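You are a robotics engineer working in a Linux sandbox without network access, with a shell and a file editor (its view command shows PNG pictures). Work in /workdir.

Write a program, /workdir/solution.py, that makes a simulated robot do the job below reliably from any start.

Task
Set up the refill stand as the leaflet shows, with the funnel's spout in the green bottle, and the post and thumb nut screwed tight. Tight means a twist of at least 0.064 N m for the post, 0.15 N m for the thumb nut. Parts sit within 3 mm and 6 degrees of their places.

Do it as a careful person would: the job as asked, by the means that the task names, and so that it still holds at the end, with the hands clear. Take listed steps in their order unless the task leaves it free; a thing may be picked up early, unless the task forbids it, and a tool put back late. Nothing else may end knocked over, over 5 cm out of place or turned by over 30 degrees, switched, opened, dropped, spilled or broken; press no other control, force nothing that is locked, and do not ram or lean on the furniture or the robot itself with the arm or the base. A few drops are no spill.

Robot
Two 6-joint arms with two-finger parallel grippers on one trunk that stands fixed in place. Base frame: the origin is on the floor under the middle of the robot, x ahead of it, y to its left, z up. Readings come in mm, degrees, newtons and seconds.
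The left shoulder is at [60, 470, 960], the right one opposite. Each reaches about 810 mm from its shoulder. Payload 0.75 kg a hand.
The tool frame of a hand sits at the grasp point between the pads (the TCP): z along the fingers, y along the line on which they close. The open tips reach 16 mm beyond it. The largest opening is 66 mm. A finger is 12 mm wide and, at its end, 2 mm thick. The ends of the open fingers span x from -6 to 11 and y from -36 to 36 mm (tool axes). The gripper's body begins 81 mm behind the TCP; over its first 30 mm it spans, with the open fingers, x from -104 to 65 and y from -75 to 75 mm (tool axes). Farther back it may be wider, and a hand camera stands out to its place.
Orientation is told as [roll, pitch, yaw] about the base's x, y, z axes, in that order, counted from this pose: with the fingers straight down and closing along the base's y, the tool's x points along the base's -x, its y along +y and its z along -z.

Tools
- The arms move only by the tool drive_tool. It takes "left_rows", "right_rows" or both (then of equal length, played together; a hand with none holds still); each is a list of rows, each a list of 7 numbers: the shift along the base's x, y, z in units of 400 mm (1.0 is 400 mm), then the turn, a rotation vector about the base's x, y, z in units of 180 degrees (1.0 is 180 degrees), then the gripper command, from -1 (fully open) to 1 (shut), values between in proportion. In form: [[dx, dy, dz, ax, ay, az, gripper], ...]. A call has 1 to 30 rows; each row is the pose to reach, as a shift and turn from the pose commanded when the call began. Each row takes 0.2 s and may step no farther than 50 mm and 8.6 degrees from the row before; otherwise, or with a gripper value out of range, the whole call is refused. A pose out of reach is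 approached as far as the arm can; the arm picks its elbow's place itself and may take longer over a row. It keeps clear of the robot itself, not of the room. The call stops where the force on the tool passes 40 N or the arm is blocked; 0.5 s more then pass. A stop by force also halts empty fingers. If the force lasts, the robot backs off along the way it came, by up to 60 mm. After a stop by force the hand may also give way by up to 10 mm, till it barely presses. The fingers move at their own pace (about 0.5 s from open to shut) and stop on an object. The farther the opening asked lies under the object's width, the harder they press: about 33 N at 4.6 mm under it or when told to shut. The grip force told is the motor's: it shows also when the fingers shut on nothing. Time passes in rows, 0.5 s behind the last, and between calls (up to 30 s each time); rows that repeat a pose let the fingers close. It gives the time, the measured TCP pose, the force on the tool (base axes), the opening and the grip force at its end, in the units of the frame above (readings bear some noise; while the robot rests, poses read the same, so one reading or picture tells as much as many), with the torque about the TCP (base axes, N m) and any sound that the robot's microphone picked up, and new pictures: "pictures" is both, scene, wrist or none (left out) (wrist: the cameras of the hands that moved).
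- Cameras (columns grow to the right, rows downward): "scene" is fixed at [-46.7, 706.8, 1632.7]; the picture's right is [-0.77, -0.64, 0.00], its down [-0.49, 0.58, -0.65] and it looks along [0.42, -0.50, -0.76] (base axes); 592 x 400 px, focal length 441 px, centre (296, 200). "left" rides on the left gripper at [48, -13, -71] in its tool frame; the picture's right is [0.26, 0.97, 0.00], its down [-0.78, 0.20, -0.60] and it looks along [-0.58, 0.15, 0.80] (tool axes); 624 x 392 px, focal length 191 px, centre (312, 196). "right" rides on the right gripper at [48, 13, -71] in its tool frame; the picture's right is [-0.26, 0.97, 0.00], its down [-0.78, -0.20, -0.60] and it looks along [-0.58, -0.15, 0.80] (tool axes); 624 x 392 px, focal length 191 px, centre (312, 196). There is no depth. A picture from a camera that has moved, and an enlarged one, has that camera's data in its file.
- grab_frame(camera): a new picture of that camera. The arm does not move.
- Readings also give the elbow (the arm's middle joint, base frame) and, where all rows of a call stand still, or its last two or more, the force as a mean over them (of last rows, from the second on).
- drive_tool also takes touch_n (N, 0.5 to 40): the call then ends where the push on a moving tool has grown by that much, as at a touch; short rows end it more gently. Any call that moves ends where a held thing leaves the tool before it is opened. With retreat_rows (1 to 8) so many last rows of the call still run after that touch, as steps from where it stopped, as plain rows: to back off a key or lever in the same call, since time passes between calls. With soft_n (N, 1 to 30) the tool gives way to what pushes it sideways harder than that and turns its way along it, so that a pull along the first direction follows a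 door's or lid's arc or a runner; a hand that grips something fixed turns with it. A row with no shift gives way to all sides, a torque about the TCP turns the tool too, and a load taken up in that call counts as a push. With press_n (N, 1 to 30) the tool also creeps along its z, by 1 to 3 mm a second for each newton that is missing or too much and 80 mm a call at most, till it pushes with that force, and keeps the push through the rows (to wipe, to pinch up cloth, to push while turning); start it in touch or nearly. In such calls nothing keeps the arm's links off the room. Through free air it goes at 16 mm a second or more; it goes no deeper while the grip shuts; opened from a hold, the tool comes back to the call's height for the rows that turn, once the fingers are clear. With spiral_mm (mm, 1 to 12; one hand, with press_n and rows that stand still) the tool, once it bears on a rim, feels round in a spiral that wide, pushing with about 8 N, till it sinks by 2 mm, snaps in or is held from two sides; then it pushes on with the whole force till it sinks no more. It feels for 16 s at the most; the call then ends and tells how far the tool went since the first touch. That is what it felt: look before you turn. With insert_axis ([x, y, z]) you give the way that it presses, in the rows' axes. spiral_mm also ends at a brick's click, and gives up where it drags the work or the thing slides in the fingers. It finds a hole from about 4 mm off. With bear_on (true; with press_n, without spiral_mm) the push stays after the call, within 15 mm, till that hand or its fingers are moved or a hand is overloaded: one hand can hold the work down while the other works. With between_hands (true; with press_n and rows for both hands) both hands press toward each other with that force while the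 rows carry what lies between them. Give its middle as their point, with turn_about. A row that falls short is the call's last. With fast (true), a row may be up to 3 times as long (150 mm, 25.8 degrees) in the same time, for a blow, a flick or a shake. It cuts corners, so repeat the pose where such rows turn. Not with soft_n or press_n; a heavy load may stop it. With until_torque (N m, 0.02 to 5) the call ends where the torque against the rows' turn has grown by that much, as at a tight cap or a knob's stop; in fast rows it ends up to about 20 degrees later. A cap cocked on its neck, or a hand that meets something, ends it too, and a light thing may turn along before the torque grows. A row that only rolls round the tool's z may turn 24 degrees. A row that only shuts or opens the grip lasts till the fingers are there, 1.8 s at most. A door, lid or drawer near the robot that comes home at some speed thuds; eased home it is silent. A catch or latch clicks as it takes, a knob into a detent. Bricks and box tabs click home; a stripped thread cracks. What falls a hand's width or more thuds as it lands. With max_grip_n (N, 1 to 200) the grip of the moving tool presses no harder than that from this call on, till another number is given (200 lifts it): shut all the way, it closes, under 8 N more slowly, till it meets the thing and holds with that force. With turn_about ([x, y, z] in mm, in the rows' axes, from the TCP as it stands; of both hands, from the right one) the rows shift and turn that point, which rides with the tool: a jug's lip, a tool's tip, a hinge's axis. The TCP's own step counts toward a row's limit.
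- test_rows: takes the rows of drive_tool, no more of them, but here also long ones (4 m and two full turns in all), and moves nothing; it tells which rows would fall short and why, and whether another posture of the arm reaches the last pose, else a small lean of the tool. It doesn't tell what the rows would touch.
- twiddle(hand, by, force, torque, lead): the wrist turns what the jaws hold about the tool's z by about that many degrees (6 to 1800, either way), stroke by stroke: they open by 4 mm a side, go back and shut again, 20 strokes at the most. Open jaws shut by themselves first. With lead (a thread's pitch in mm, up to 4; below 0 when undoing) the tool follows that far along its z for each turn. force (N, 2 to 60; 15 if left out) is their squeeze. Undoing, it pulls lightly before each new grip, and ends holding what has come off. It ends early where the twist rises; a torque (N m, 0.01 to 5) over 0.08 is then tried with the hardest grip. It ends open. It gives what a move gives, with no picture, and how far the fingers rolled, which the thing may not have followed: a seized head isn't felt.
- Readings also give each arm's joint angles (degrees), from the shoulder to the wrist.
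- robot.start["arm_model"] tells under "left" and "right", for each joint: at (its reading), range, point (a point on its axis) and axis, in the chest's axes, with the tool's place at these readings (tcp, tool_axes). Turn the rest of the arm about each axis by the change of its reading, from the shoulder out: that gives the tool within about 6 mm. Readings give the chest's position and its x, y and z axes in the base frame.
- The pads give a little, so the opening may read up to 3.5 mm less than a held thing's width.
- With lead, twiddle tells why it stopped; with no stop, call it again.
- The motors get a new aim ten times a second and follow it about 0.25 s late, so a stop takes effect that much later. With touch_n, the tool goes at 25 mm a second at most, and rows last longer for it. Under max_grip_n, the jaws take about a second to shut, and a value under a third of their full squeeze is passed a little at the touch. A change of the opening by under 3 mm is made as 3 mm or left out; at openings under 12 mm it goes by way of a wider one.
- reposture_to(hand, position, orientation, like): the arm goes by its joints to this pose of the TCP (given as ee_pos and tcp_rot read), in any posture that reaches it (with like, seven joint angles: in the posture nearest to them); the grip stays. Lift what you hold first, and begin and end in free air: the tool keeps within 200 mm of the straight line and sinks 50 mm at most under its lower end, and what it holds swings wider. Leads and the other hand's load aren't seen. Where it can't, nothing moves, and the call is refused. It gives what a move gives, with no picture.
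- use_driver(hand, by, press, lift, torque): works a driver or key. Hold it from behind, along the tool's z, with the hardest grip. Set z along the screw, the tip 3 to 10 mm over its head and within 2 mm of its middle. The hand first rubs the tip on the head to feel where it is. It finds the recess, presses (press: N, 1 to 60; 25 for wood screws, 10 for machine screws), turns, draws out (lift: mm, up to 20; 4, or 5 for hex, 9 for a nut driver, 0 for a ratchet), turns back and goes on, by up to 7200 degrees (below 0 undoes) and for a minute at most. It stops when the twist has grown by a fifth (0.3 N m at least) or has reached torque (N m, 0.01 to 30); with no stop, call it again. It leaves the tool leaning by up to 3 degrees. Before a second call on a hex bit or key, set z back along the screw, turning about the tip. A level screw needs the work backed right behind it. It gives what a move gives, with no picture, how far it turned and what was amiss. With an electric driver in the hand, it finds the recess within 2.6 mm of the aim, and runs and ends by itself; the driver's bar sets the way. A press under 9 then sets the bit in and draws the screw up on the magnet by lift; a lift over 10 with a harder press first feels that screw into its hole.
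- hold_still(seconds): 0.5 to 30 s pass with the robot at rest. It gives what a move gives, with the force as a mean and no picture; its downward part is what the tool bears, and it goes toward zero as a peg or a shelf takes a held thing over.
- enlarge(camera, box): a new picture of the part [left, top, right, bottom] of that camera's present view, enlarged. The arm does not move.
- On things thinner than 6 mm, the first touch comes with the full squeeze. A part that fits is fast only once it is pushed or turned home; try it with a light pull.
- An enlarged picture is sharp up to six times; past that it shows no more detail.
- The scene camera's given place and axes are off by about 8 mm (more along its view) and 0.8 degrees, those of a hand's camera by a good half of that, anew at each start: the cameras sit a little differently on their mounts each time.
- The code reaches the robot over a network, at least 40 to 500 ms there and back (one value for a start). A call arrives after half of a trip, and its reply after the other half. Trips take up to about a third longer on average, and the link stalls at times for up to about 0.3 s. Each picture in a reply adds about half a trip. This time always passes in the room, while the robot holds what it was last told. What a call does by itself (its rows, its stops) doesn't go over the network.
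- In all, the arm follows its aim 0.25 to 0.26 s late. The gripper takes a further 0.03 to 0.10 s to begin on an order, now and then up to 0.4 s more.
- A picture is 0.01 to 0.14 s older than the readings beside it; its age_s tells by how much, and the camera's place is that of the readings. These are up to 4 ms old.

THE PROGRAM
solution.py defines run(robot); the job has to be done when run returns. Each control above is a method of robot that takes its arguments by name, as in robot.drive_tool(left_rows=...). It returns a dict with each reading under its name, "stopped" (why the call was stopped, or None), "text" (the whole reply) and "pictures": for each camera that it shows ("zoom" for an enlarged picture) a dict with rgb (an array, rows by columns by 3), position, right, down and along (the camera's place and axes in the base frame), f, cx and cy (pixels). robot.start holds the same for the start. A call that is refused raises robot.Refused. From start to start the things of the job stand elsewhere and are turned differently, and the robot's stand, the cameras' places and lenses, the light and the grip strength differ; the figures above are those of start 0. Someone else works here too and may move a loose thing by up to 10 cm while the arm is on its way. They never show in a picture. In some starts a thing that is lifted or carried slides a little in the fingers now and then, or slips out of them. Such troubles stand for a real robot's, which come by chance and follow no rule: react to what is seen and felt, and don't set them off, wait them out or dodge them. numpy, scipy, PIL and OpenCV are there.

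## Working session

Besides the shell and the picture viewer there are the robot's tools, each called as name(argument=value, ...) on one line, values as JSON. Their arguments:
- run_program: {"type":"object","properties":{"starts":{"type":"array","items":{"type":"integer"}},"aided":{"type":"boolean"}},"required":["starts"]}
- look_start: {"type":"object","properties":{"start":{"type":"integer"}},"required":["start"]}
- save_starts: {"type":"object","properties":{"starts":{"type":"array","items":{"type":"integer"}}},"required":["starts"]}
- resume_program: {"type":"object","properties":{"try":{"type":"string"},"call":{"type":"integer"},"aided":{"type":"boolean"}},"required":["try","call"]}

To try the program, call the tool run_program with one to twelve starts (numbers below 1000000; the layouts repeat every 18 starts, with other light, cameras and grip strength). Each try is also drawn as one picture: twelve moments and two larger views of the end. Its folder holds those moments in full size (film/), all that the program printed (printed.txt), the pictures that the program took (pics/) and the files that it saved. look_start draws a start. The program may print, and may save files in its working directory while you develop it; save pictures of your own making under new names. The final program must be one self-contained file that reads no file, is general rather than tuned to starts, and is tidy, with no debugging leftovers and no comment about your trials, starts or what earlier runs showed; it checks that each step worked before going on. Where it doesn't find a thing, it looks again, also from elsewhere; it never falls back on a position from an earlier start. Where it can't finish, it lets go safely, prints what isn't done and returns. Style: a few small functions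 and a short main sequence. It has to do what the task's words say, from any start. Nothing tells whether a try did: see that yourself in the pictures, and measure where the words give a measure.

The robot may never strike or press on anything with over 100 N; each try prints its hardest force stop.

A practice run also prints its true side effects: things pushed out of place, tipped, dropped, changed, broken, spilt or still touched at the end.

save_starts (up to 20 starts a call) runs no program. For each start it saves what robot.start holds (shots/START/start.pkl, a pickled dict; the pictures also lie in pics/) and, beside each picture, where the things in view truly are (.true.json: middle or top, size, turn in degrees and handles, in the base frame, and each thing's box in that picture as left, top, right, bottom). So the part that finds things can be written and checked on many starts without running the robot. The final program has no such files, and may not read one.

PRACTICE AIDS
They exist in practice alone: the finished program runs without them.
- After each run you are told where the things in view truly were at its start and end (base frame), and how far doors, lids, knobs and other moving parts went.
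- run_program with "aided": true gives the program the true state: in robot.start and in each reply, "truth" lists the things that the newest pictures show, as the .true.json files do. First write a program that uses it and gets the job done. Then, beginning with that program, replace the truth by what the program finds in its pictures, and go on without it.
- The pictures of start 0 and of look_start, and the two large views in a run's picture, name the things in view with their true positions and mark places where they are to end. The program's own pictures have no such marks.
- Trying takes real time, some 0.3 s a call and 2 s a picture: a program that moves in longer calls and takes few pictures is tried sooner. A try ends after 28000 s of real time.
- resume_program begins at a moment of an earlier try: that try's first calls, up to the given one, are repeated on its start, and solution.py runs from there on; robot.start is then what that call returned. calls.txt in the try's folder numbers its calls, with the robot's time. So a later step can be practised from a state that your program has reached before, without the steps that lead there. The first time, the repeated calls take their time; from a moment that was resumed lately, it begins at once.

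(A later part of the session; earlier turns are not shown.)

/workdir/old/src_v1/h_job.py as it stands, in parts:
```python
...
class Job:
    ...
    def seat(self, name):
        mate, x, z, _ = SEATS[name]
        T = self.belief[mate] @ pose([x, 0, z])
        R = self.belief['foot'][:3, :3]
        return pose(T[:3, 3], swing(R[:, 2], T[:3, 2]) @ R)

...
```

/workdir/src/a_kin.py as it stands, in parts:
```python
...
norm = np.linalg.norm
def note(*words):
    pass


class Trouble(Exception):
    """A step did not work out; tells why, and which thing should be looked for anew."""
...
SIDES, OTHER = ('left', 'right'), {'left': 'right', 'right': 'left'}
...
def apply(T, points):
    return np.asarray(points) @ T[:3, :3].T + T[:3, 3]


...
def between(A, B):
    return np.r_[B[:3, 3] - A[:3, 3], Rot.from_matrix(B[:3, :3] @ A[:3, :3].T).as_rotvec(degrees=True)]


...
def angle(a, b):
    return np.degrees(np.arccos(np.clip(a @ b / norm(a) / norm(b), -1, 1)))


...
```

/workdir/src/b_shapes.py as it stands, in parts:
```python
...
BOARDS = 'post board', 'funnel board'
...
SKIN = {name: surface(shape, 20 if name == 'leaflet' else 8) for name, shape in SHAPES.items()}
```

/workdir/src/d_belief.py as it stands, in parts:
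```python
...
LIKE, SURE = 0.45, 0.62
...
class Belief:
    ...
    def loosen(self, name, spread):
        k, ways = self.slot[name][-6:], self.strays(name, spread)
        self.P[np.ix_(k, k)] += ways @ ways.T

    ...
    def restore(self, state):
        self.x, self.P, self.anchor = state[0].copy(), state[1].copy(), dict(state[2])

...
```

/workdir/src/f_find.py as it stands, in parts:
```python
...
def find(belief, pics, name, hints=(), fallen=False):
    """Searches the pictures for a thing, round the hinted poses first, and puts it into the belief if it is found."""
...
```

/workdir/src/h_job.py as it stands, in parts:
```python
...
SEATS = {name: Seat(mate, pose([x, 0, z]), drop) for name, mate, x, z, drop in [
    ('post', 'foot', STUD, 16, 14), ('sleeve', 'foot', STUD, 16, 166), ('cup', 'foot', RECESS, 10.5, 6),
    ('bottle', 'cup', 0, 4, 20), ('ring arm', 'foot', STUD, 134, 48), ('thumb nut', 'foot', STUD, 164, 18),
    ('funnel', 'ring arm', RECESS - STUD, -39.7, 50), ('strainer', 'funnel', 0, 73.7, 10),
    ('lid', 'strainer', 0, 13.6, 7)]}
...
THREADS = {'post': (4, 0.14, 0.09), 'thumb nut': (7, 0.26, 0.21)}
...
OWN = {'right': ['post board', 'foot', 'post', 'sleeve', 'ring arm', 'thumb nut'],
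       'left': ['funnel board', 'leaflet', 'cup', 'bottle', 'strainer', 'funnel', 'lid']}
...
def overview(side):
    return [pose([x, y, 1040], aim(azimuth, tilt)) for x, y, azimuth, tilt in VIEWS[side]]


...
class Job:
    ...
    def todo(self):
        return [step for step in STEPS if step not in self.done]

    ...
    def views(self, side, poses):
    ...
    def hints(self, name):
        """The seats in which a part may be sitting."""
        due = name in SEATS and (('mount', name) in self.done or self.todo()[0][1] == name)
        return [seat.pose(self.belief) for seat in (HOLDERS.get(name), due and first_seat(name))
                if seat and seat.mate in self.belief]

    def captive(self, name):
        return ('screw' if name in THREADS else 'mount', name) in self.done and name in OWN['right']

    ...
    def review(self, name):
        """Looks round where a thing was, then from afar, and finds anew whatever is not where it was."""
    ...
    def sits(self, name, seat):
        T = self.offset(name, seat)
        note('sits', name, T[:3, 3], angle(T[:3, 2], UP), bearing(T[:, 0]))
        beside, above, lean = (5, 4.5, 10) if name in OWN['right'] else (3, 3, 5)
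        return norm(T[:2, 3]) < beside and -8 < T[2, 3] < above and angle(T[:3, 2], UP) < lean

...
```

```bash
cd /workdir && cat src/f_find.py src/b_shapes.py; cat devlog.py; cat tools/build.py
```

```text
# ---------------------------------------------------------------- finding the things

# Mean and spread of log(red / green), log(blue / green) and log(brightness).
TINTS = {'wood': (.37, -.85, 4.5, .055, .2, .3), 'board': (-.11, 0, 4.6, .03, .03, .25),
         'teal': (-.23, -.07, 4.5, .06, .04, .3), 'black': (.02, -.09, 3.5, .08, .08, .3),
         'grey': (0, -.08, 4.25, .04, .04, .22), 'white': (.03, -.14, 4.95, .04, .05, .3),
         'glare': (0, -.03, 5.5, .05, .15, .12), 'red': (.74, -.19, 4.4, .2, .1, .45),
         'yellow': (.19, -.9, 4.8, .055, .35, .5), 'green': (-.45, -.67, 4.1, .15, .17, .4),
         'blue': (-.4, .35, 4.2, .12, .12, .5)}
LOOKS = {'post board': ['board'], 'funnel board': ['board'], 'leaflet': ['white', 'glare'], 'foot': ['teal'],
         'post': ['grey', 'white', 'glare', 'black'], 'sleeve': ['black'], 'cup': ['yellow'], 'bottle': ['green'],
         'ring arm': ['red'], 'thumb nut': ['yellow', 'glare'], 'funnel': ['white', 'glare', 'grey'], 'strainer': ['blue'],
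         'lid': ['grey']}
# The ways in which things rest, as they are laid out and, besides, after a fall.
RESTS = {'leaflet': [ry(29)], 'bottle': [ry(0), ry(90)], 'funnel': [ry(0), ry(71)]}
FALLEN = {'post': [ry(90)], 'sleeve': [ry(90)], 'cup': [ry(90), ry(180)], 'thumb nut': [ry(90)], 'funnel': [ry(180)],
          'strainer': [ry(90), ry(180)], 'lid': [ry(138.5), ry(180)],
          'ring arm': [ry(pitch) @ turn([roll, 0, 0]) for pitch, roll in ((-6.6, 90), (-6.6, -90), (12.9, 180))]}
YAWS = {'leaflet': range(-30, 31, 3), 'foot': range(0, 360, 6), 'ring arm': range(0, 360, 8),
        **{board: range(-120, -59, 4) for board in BOARDS}}
REGIONS = {'post board': ((240, 560), (-450, -150)), 'funnel board': ((240, 560), (0, 350)),
           'leaflet': ((500, 800), (-150, 400))}
WORKTOP = (190, 680), (-600, 460)


def floor_at(belief, places):
    """The height of the table, a board or the foot under each place."""
    height = np.full(np.shape(places)[:-1], TABLE)
    for slab in filter(belief.__contains__, (*BOARDS, 'foot')):
        corner = SHAPES[slab][0][1][1]
        height[(np.abs(apply(inv(belief[slab]), places)) < corner)[..., :2].all(-1)] = TABLE + corner[2]
    return height


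def grid(x, y, step):
    return np.mgrid[x[0]:x[1] + 0.1:step, y[0]:y[1] + 0.1:step, 0:1].reshape(3, -1).T


def read(pic, camera, image, points, unseen=0):
    """An image's values where the picture shows these points."""
    uv = pic.pixels(apply(inv(camera), points)).reshape(-1, 2)
    values, shown = np.full((len(uv),) + image.shape[2:], unseen, np.float32), np.nonzero(pic.shows(uv))[0]
    for k in range(0, len(shown), 30000):
        values[shown[k:k + 30000]] = sample(image, uv[None, shown[k:k + 30000]])[0]
    return values.reshape(points.shape[:-1] + image.shape[2:])


def tint_shares(pic, camera):
    """How likely each pixel is to have each tint. The table and the boards tell the camera's colour cast."""
    r, g, b = np.log(cv2.GaussianBlur(pic.rgb.astype(np.float32), (0, 0), 0.9) + 8).transpose(2, 0, 1)
    x, tints = np.dstack([r - g, b - g, (r + g + b) / 3]), np.array(list(TINTS.values()), np.float32)
    top = read(pic, camera, x, grid((250, 500), (-450, 350), 6) + TABLE * UP)
    for width in (2, 1.5, 1):
        miss = top[:, None] - tints[:2, :3]
        w = np.exp(-0.5 * ((miss / tints[:2, 3:] / width) ** 2).sum(2))[..., None] / tints[:2, 3:] ** 2
        cast = (w * miss).sum((0, 1)) / (w.sum((0, 1)) + 10 / tints[1, 3:] ** 2)
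        x, top = x - cast, top - cast
    like = np.array([np.exp(-0.5 * (((x - t[:3]) / t[3:]) ** 2).sum(2)) for t in tints])
    return dict(zip(TINTS, like / (like.sum(0) + 0.02)))


class Clues:
    """What a wide picture tells of one thing: where its colour is, and where edges are."""

    def __init__(self, belief, pic, name):
        self.belief, self.pic, self.name, self.camera = belief, pic, name, belief.camera(pic)[0]
        pic.shares = pic.shares or tint_shares(pic, self.camera)
        size = np.ptp(SKIN[name], axis=0).max()
        self.step, blur = 3 + size / 35, 1 + size / 140
        self.blinds = {n: T for n, T in belief.world().items() if n != 'leaflet' and name in GRIPS}
        self.colour = sum(pic.shares[t] for t in LOOKS[name])
        self.blob = self.colour * (1 - 0.7 * cv2.blur(self.colour, (int(size * 2),) * 2))
        soft = cv2.GaussianBlur(pic.soft, (0, 0), blur)
        gv, gu = np.gradient(3 * soft - 2 * soft.mean(2, keepdims=True), axis=(0, 1))
        doubled = np.dstack([(gu * gu - gv * gv).mean(2), 2 * (gu * gv).mean(2)])
        strength = norm(doubled, axis=2, keepdims=True) + 1e-6
        self.edges = doubled / strength * np.minimum(np.sqrt(strength) * blur / 7, 1)

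    def at(self, image, points, unseen=0):
        return read(self.pic, self.camera, image, points, unseen)

    def places(self, rest):
        """Where, over the table and before the leaflet, the thing's middle may be."""
        places, eye, shares = grid(*REGIONS.get(self.name, WORKTOP), self.step), self.camera[:3, 3], self.pic.shares
        height = SKIN[self.name] @ rest[2]
        places[:, 2] = TABLE
        if self.name not in REGIONS:
            places[:, 2] = floor_at(self.belief, places)
            top = cv2.blur(shares['wood'] + shares['board'] + shares['teal'], (61, 61))
            places = places[self.at(top, places, 1) > 0.2] + UP * (height.mean() - height.min())
            places = places[self.at(cv2.dilate(self.blob, np.ones((11, 11))), places) > 0.25]
            if 'leaflet' in self.belief:
                return places[first_hit('leaflet', self.belief['leaflet'], eye, places - eye) > 1.03]
            return places
        return places + UP * (height.mean() - height.min())

    def guesses(self, rests):
        """Poses in which the thing would cover most of its colour."""
        middle, out = SKIN[self.name].mean(0), []
        body, sign = SKIN[self.name][np.linspace(0, len(SKIN[self.name]) - 1, 50).astype(int)], np.ones(50)
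        if self.name == 'leaflet':
            body = np.array(list(itertools.product([0], np.linspace(-228, 228, 16), (-18, 14, 50))))
            sign = np.where((np.abs(body[:, 1]) < 210) & (body[:, 2] > 0), 1., -1.)
        for rest in rests:
            places, found = self.places(rest), []
            yaws = YAWS.get(self.name, range(0, 360, 12) if abs(rest[2, 2]) < 0.99 else [0])
            for R in (rz(yaw) @ rest for yaw in yaws if len(places)):
                cover = self.at(self.blob, places[:, None] + (body - middle) @ R.T, 0.15) @ sign
                for _ in range(2 if len(yaws) > 1 else 10):
                    k = cover.argmax()
                    found.append((cover[k], pose(places[k] - R @ middle, R)))
                    cover[norm(places - places[k], axis=1) < 25] = 0
            out += [T for cover, T in sorted(found, key=lambda f: -f[0])[:40] if cover > 0.5 * max(f[0] for f in found)]
        return out

    def support(self, T, shifts):
        """The sum of how well edges and colour bear out the thing's edges, for each shift of T; and their weight."""
        e, normal = visible_edges(self.pic, self.camera, self.name, {**self.blinds, self.name: T})
        weight, outline = 0.4 + 0.6 * e[:, 9], e[e[:, 9] > 0]
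        doubled = np.c_[normal[:, 0] ** 2 - normal[:, 1] ** 2, 2 * normal.prod(1)] * weight[:, None]
        hair = outline[:, 6:9] / norm(outline[:, 6:9], axis=1, keepdims=True) * self.step / 1.5
        inside, outside = (self.at(self.colour, apply(T, outline[:, :3] + d) + shifts) for d in (-hair, hair))
        along = (self.at(self.edges, apply(T, e[:, :3]) + shifts) * doubled).sum((1, 2))
        return 0.6 * along + 0.4 * (inside * (1 - 0.6 * outside)).mean(1) * weight.sum() if len(outline) else 0 * along, weight.sum()


def rank(belief, pics, name, rests):
    """The poses that the pictures suggest for a thing, with their scores, the likeliest first."""
    clues, ranked = [Clues(belief, pic, name) for pic in pics], []
    span = -3 * clues[0].step, 3 * clues[0].step
    shifts, guesses = grid(span, span, clues[0].step / 2)[:, None], []
    for T in (T for c in clues for T in c.guesses(rests)):
        if all(np.abs(between(T, G) / [8, 8, 8, 1, 1, 1]).max() > 1 for G in guesses):
            guesses.append(T)
            votes = [c.support(T, shifts) for c in clues]
            score = sum(v[0] for v in votes) / (sum(v[1] for v in votes) + 10)
            ranked.append((score.max(), shift(T, shifts[score.argmax(), 0])))
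    return sorted(ranked, key=lambda r: -r[0])


def rest_spread(belief, name, T):
    """How far a thing may be off a guess: little in height and lean where it stands on a level floor."""
    skin = apply(T, SKIN[name])
    around = skin + 6 * (skin - skin.mean(0)) / norm(skin - skin.mean(0), axis=1, keepdims=True)
    if name in BOARDS or abs(T[2, 2]) > 0.99 and not np.ptp(floor_at(belief, around)):
        return [30, 30, 0.3, 0.3, 0.3, 8]
    return [30, 30, 3, 8, 8, 8]


def overlaps(belief, name):
    """Whether a part would take up the room of another thing."""
    others = np.vstack([apply(T, SKIN[n]) for n, T in belief.world().items() if n != name])
    others = others[others[:, 2] > TABLE + BOARD + 3]
    return (cKDTree(others).query(apply(belief[name], SKIN[name]))[0] < 4.5).mean() > 0.3


def find(belief, pics, name, hints=(), fallen=False):
    """Searches the pictures for a thing, round the hinted poses first, and puts it into the belief if it is found."""
    belief.anchor.pop(name, None)
    start, best = belief.state(), (0.5, None)
    for T in hints:
        belief.put(name, T, np.full(6, 0.5))
        share, state = search(belief, pics, name, [2, 2, 3.5, 7, 7, 3] if fallen else [1.5, 1.5, 2, 1.5, 1.5, 3])
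        note('hint', name, share)
        best = max(best, (share, state), key=lambda b: b[0])
        belief.restore(start)
    rests = RESTS.get(name, [ry(0)]) + FALLEN.get(name, []) * fallen
    ranked = rank(belief, pics, name, rests) if best[0] < SURE + 0.06 * fallen else []
    for score, T in ranked[:4 + 4 * fallen]:
        if score > max(0.33, 0.85 * ranked[0][0]):
            belief.put(name, T, rest_spread(belief, name, T))
            share = fit(belief, pics, [name], 3 + np.ptp(SKIN[name], axis=0).max() / 50).get(name, 0)
            if share * min(1, 0.5 + score) > best[0] and not (name in GRIPS and overlaps(belief, name)):
                best = share * min(1, 0.5 + score), belief.state()
            belief.restore(start)
    belief.restore(best[1] or start)
    note('find', name, np.array([r[0] for r in ranked[:4]]), round(best[0], 2))
    return best[0] * (best[1] is not None)


# ---------------------------------------------------------------- the shapes of the things and of the hand

TABLE, BOARD = 750., 6.
STUD, RECESS = -50., 28.


def lathe(*profile, x=0., y=0.):
    """A body of revolution; the profile is a run of (radius, height)."""
    return 'lathe', np.array([x, y, 0.]), np.array(profile, float)


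def box(x0, x1, y0, y1, z0, z1, bevel=0.5):
    return 'box', np.array([[x0, y0, z0], [x1, y1, z1]], float), bevel


SHAPES = {
    'post board': [box(-95, 95, -105, 105, 0, 6, 2.4),
                   lathe((12, 6), (10.4, 6), (10.4, 50.4), (7.4, 50.8), (7.4, 6), x=-45, y=65)],
    'funnel board': [box(-105, 105, -105, 105, 0, 6, 2.4),
                     lathe((22, 6), (20.2, 6), (20.2, 61.3), (15.4, 61.3), (15.4, 6), x=55, y=60)],
    'leaflet': [box(0, 1.5, -210, 210, 0, 297)],
    'foot': [box(-85, 85, -50, 50, 0, 16, 1.8),
             lathe((6, 16.5), (3.9, 16.5), (3.9, 29.3), (3, 30.3), (0, 30.3), x=STUD),
             lathe((40, 16), (31.3, 16), (29.8, 14.5), (29.8, 10), (0, 10), x=RECESS)],
    'post': [lathe((0, 0), (6, 0), (6, 143.4), (5.4, 144), (4, 144), (4, 165), (3, 166), (0, 166))],
    'sleeve': [lathe((6.5, 0), (11, 0), (11, 117.4), (10.4, 118), (7.5, 118), (6.5, 117), (6.5, 0))],
    'cup': [lathe((0, 0), (28, 0), (29, 1), (29, 23.3), (28.3, 24), (20.9, 24), (19.6, 22.7), (19.6, 4), (0, 4))],
    'bottle': [lathe((0, 0), (17, 0), (19, 2), (19, 78.5), (18.6, 79.9), (9.7, 80.2), (9.7, 92), (7.9, 91.7),
                     (7.9, 70), (0, 70))],
    'ring arm': [lathe((6.4, 0), (13.3, 0), (14, 0.7), (14, 29.4), (13.4, 30), (6.4, 29.5), (6.4, 0)),
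                 lathe((15.5, 0), (23, 0), (23, 10), (15.5, 10), (15.5, 0), x=RECESS - STUD),
                 box(12, 57, -8, 8, 0, 11.3)],
    'thumb nut': [lathe((4.3, 0), (14, 0), (14, 13.2), (13.2, 14), (5.1, 14), (4.3, 13.2), (4.3, 0))],
    'funnel': [lathe((0, 0), (3.8, 0), (4.6, 22), (14.8, 38), (14.8, 46), (16.8, 46), (29, 70), (29, 84),
                     (26.6, 83.5), (26.6, 70.3), (13, 48), (0, 30))],
    'strainer': [lathe((0, 0), (25, 0), (26.1, 1.1), (26.1, 9.5), (29, 9.5), (29, 21), (25, 21), (23.9, 19.9),
                       (23.9, 2), (22, 2), (22, 1), (0, 1))],
    'lid': [lathe((0, 0), (23.3, 0), (23.3, 7.4), (29, 7.4), (29, 9.4), (28.6, 9.8), (6.7, 9.8), (6.7, 17.2), (9, 17.2),
                  (9, 27), (8, 28), (0, 28))],
}
BOARDS = 'post board', 'funnel board'

FINGER_EDGES = np.array([[(-1.6, -0.07, 16), (-23, 5.85, -45)], [(-1.6, -0.07, 16), (8.4, 0, 16.1)],
                         [(8.15, 2.03, 16), (14.2, 15.11, -14)]])
FINGER = [np.array([(-2, 0, 16), (8.5, 0, 16), (8.5, 2, 16), (-2, 2, 16), (-23.5, 5.8, -46), (15.5, 17, -18),
                    (17.5, 5, -46), (-17, 5, -70), (17.5, 5, -62)]),
          np.array([(15.5, 16, -16), (17.5, 30, -24), (18.5, 38, -32), (18.5, 39, -42), (18.5, 30, -62),
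                    (17.5, 5, -62), (-17, 5, -70), (-17, 35, -38)])]
PALM = [np.array(list(itertools.product(*span)), float) for span in (
    [(-24, 34), (-76, 76), (-101, -78)], [(-115, 0), (-25, 25), (-140, -93)], [(30, 66), (-26, 26), (-90, -63)],
    [(-40, 40), (-40, 40), (-230, -95)])]


def surface(shape, step):
    """Points all over a shape, about step apart."""
    out = []
    for kind, a, b in shape:
        if kind == 'box':
            out += itertools.product(*(np.linspace(lo, hi, int((hi - lo) / step) + 2) for lo, hi in a.T))
            continue
        for p, q in zip(b, b[1:]):
            for r, z in np.linspace(p, q, int(norm(q - p) / step) + 1, endpoint=False):
                around = np.linspace(0, 2 * np.pi, 4 * int(1.6 * r / step + 1), endpoint=False)
                out += list(a + np.c_[r * np.cos(around), r * np.sin(around), z + 0 * around])
    return np.array(out)


SKIN = {name: surface(shape, 20 if name == 'leaflet' else 8) for name, shape in SHAPES.items()}


import pickle, time as _time
np.set_printoptions(precision=2, suppress=True, linewidth=200)
_SH={'stand foot':'foot','spacer sleeve':'sleeve','ring arm':'ring arm','bottle cup':'cup','refill bottle':'bottle','funnel lid':'lid','thumb nut':'thumb nut','post board':'post board','funnel board':'funnel board','funnel':'funnel','post':'post','strainer':'strainer'}
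_LOG=open('log.txt','w');_T0=_time.time();_NOW=[0.,0];_TRUTH={};_LOOKS=[]
def _fmt(w):
    if isinstance(w,dict): return '{'+' '.join('%s:%.2f'%(k.replace(' board','B').replace(' ',''),v) for k,v in w.items())+'}'
    if isinstance(w,(float,np.floating)): return '%.2f'%w
    return str(w)
def note(*words):
    print('[%d %.0fs %.0fr]'%(_NOW[1],_NOW[0],_time.time()-_T0),*map(_fmt,words),file=_LOG,flush=True)
class Spy:
    def __init__(self,robot): self.r=robot;self.start=robot.start;self.Refused=robot.Refused
    def __getattr__(self,n):
        f=getattr(self.r,n)
        def g(**k):
            r=f(**k);_NOW[1]+=1;_NOW[0]=r.get('time',_NOW[0])
            for t in r.get('truth') or []:
                if t['name'] in _SH and 'size' in t: _TRUTH[_SH[t['name']]]=dict(t,at=_NOW[1])
            if r.get('stopped') and 'torque grew' not in r['stopped']: note('STOPPED',n,r['stopped'])
            for line in r['text'].split('\n'):
                if 'sound' in line or 'heard' in line: note('SOUND',line)
            pass
            return r
        return g
def _draw(pic,cam,world):
    im=pic.rgb.copy()
    for n in world:
        e,_=visible_edges(pic,cam,n,world)
        for uv,o in zip(pic.pixels(apply(inv(cam)@world[n],e[:,:3])),e[:,9]):
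            cv2.circle(im,tuple((uv*16).round().astype(int).tolist()),9,(255,0,255) if o else (0,255,255),-1,cv2.LINE_AA,4)
    return im
_look=Arm.look
def _spylook(self,*spots,**k):
    before=self.belief.state()
    sc=_look(self,*spots,**k);n=_NOW[1]
    note('look',self.side,sc)
    cam=self.belief.camera(self.pics[0])[0]
    pickle.dump(dict(pics=[dict(rgb=cv2.imencode('.png',p.rgb,[16,1])[1],f=p.f,cx=p.centre[0]+.5,cy=p.centre[1]+.5) for p in self.pics],side=self.side,q=self.q,gap=self.gap,before=before,after=self.belief.state(),motors=dict(self.belief.motors),mount=self.belief.mount,truth=dict(_TRUTH)),open('look%04d.pkl'%n,'wb'))
    return sc
Arm.look=_spylook
def compare(B,*names):
    for n in names or list(B.anchor):
        if n in _TRUTH and n in B:
            t=_TRUTH[n];T=B[n];mid=(SKIN[n].max(0)+SKIN[n].min(0))/2
            note('   ',n,'err',apply(T,mid)-t['centre'],'tilt %.1f/%s'%(angle(T[:3,2],UP),t['tilt']),'yaw %.1f/%s'%(bearing(T[:,0]),t['yaw']),t['centre'],'@',t['at'])
def status(a,*w):
    r=a.reply;note(*w,'tool',a.tool[:3,3],'gap',a.gap,'F',r[a.side+'_force'],'M',r[a.side+'_moment'],'grip',r[a.side+'_grasp_force'])
_views=Job.views
def _spyviews(self,side,which):
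    pics=_views(self,side,which)
    pickle.dump(dict(pics=[dict(rgb=cv2.imencode('.png',p.rgb,[16,1])[1],f=p.f,cx=p.centre[0]+.5,cy=p.centre[1]+.5,q=p.motors) for p in pics],side=side,gap=self.arms[side].gap,state=self.belief.state(),motors=dict(self.belief.motors),mount=self.belief.mount,truth=dict(_TRUTH)),open('views%04d.pkl'%_NOW[1],'wb'))
    return pics
Job.views=_spyviews
def checkpoint(J,label):
    J.arms['left'].robot.hold_still(seconds=.5)
    st=dict(belief=J.belief.__dict__,arms={s:{k:v for k,v in a.__dict__.items() if k not in('robot','belief','pics','reply')} for s,a in J.arms.items()},job={k:v for k,v in J.__dict__.items() if k not in('belief','arms')},call=_NOW[1])
    pickle.dump(st,open('state%04d.pkl'%_NOW[1],'wb'));note('CHECKPOINT',label,_NOW[1])
def revive(robot,blob):
    import base64,zlib
    st=pickle.loads(zlib.decompress(base64.b64decode(blob)));J=Job.__new__(Job);J.__dict__.update(st['job']);_NOW[1]=st['call']
    J.belief=Belief();J.belief.__dict__.update(st['belief']);J.arms={}
    for s,d in st['arms'].items():
        a=J.arms[s]=Arm.__new__(Arm);a.__dict__.update(d);a.robot=robot;a.belief=J.belief;a.reply=robot.start
    return J
def _spystep(verb):
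    f=getattr(Job,verb)
    def g(self,name):
        f(self,name);self.done.add((verb,name))
        compare(self.belief,*({name:0,'foot':0} if verb not in('survey','inspect') else ()));checkpoint(self,verb+' '+name)
    setattr(Job,verb,g)
for _v in ('survey','position','mount','screw','inspect'): _spystep(_v)
_recover=Job.recover
def _spyrecover(self,lost,failures):
    self.pending=(lost,failures);checkpoint(self,'trouble');self.pending=None
    try: _recover(self,lost,failures)
    finally: compare(self.belief,*[n for n in self.belief.world() if n==lost or n in _TRUTH and norm(apply(self.belief[n],(SKIN[n].max(0)+SKIN[n].min(0))/2)-_TRUTH[n]['centre'])>12]or['foot'])
Job.recover=_spyrecover
_run=run;_Job=Job
def run(robot):
    global Job
    robot=Spy(robot)
    if 'BLOB' in globals():
        J=revive(robot,BLOB)
        if 'experiment' in globals(): return experiment(J)
        Job=lambda r:J
        if getattr(J,'pending',None):
            with contextlib.suppress(Trouble): J.recover(*J.pending)
    try: _run(robot)
    finally: note('END cpu',_time.process_time())
import sys,glob,base64,zlib
src=''.join(open(f).read() for f in sorted(glob.glob('/workdir/src/*.py'))).rstrip()+'\n'
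for f in sys.argv[1:]:
    if f.endswith('.pkl'): src+='\nBLOB=%r\n'%base64.b64encode(zlib.compress(open('/workdir/'+f,'rb').read()))
    else: src+='\n\n'+open('/workdir/'+f).read()
open('/workdir/solution.py','w').write(src)
```

```bash
cd /workdir && cp -r src old/src_v3 && cat > /tmp/e1.py <<'EOF'
from tools.sub import sub
sub('h', """(250, -400, -15, 5), (400, -200, 10, 10)],""", """(250, -400, -15, 5), (420, -200, 10, 28)],""")
sub('h', """(250, 300, 15, 5), (400, 130, -10, 10)]}""", """(250, 300, 15, 5), (420, 130, -10, 28)]}""")
sub('h', """            pics[side], board = self.views(side, overview(side)[:3]), OWN[side][0]
            if not find(belief, pics[side][:2], board):
                pics[side] += self.views(side, overview(side)[3:])
                if not find(belief, pics[side], board):
                    raise Trouble('the %s is not found' % board)
""", """            pics[side], board = self.views(side, overview(side)), OWN[side][0]
            if not (find(belief, pics[side][:2], board) or find(belief, pics[side], board)):
                raise Trouble('the %s is not found' % board)
""")
sub('h', """        for side in SIDES:
            unsure = [name for name in OWN[side] if name not in belief
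                      and find(belief, pics[side], name, self.hints(name)) < SURE + 0.03]
            pics[side] += self.views(side, overview(side)[3:]) if unsure else []
            for name in unsure:
                find(belief, pics[side], name, self.hints(name))
""", """        unsure = [name for side in SIDES for name in OWN[side]
                  if name not in belief and find(belief, pics[side], name, self.hints(name)) < SURE - 0.03]
        for name in filter(SEATS.__contains__, unsure):
            with contextlib.suppress(Trouble):
                self.review(name)
""")
sub('h', """    def captive(self, name):
        return ('screw' if name in THREADS else 'mount', name) in self.done and name in OWN['right']
""", """    def captive(self, name):
        \"\"\"Whether a part is threaded on the stand or has another one on top of it.\"\"\"
        if name in OWN['right']:
            return ('screw' if name in THREADS else 'mount', name) in self.done
        return any(seat.mate == name and ('mount', part) in self.done for part, seat in SEATS.items())
""")
sub('h', """        elif name == 'foot' and ('screw', 'thumb nut') not in self.done:
            if not was or name not in belief or np.abs(between(was[0], belief[name])).max() > 10:
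                self.done.discard(('position', 'foot'))
        elif ('mount', name) in self.done:
            self.done.discard(('mount', name))
""", """        elif not (was and name in belief and alike(name, was[0], belief[name])):
            self.done.discard(('mount', name))
            if name == 'foot' and ('screw', 'thumb nut') not in self.done:
                self.done.discard(('position', 'foot'))
        elif ('mount', name) in self.done:
            belief.restore(before)
""")
sub('h', """def first_seat(name):""", """def alike(name, A, B):
    \"\"\"Whether two poses of a thing are about the same.\"\"\"
    return norm(apply(A, SKIN[name].mean(0)) - apply(B, SKIN[name].mean(0))) < 7 and angle(A[:3, 2], B[:3, 2]) < 12


def first_seat(name):""")
sub('h', """            for n in ('foot', *BOARDS, *SEATS):
                if scores""", """            for n in ('foot', *BOARDS, *reversed(SEATS)):
                if scores""")
sub('h', """        \"\"\"Looks the finished stand over, and reopens the step of any part that is out of its seat.\"\"\"
        for name in OWN['left'][2:]:
            self.belief.loosen(name, [1, 1, 1.5, 1.5, 1.5, 0])
        self.review('lid')
        self.done -= {('mount', name) for name in OWN['left'][2:] if not self.sits(name, SEATS[name])}
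""", """        self.review('lid')
""")
sub('h', """            score = scores.get(n, n != name)
            if score < SURE:""", """            score = scores.get(n, n == 'foot')
            if score < SURE:""")
sub('h', """            except Trouble as trouble:
                print('Trying again: %s.' % trouble.args[0])
                note('TROUBLE', trouble.args)
                lost = trouble.args[1] if len(trouble.args) > 1 else lost or name
""", """            except Exception as trouble:
                print('Trying again: %s.' % trouble)
                note('TROUBLE', trouble, getattr(trouble, 'about', None) if isinstance(trouble, Trouble) else __import__('traceback').format_exc())
                lost = getattr(trouble, 'about', None) or lost or name
""")
sub('h', """            with contextlib.suppress(Trouble):
                if self.todo():""", """            with contextlib.suppress(Exception):
                if self.todo():""")
sub('g_push', """        cost = abs(tilt) / 6 + 4 * max(0, -R[:, 2] @ direction)
""", """        cost = abs(tilt) / 6 + 4 * max(0, -R[:, 2] @ direction) + 3 * max(0, R[:, 0] @ direction)
""")
EOF
PYTHONPATH=. python3 /tmp/e1.py; sed -n 1,60p src/a_kin.py
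```

```text
"""Sets up the refill stand. Lengths are in mm, angles in degrees, poses are 4 x 4 matrices."""
import collections
import contextlib
import itertools

import cv2
import numpy as np
from scipy.optimize import least_squares
from scipy.spatial import ConvexHull, cKDTree
from scipy.spatial.transform import Rotation as Rot

norm = np.linalg.norm


def note(*words):
    pass


class Trouble(Exception):
    """A step did not work out; tells why, and which thing should be looked for anew."""


# ---------------------------------------------------------------- poses and the arms' kinematics

UP = np.array([0., 0., 1.])
DOWN = np.diag([-1., 1., -1.])
SHOULDER = {'left': np.array([60., 470., 960.]), 'right': np.array([60., -470., 960.])}
SIDES, OTHER = ('left', 'right'), {'left': 'right', 'right': 'left'}
UPPER, BEND, FORE, HAND = 305.85, 11.23, 300., 199.8
Q_MIN = np.array([-170, -95, 30, -165, 16, -165.])
Q_MAX = np.array([170, 65, 165, 165, 120, 165.])
STIFFNESS = np.array([1.15, 4, 3, 1.1, 1.5, .2])  # N m a degree


def turn(vector):
    return Rot.from_rotvec(vector, degrees=True).as_matrix()


def rz(a):
    c, s = np.cos(np.radians(a)), np.sin(np.radians(a))
    return np.array([[c, -s, 0], [s, c, 0], [0, 0, 1]])


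def ry(a):
    c, s = np.cos(np.radians(a)), np.sin(np.radians(a))
    return np.array([[c, 0, s], [0, 1, 0], [-s, 0, c]])


def pose(p=(0, 0, 0), R=np.eye(3)):
    T = np.eye(4)
    T[:3, :3], T[:3, 3] = R, p
    return T


def inv(T):
    return pose(-T[:3, :3].T @ T[:3, 3], T[:3, :3].T)


def apply(T, points):
    return np.asarray(points) @ T[:3, :3].T + T[:3, 3]
```

```bash
cd /workdir && cat > /tmp/e2.py <<'EOF'
from tools.sub import sub
sub('a', """which thing should be looked for anew.\"\"\"
""", """which thing should be looked for anew.\"\"\"

    def __init__(self, why, about=None):
        super().__init__(why)
        self.about = about
""")
sub('h', """    return norm(apply(A, SKIN[name].mean(0)) - apply(B, SKIN[name].mean(0))) < 7 and angle(A[:3, 2], B[:3, 2]) < 12
""", """    return cKDTree(apply(A, SKIN[name])).query(apply(B, SKIN[name]))[0].max() < 8
""")
EOF
PYTHONPATH=. python3 /tmp/e2.py; python3 tools/build.py devlog.py; python3 -c "import solution"; rm -f log.txt; nproc
```

```text
2
```

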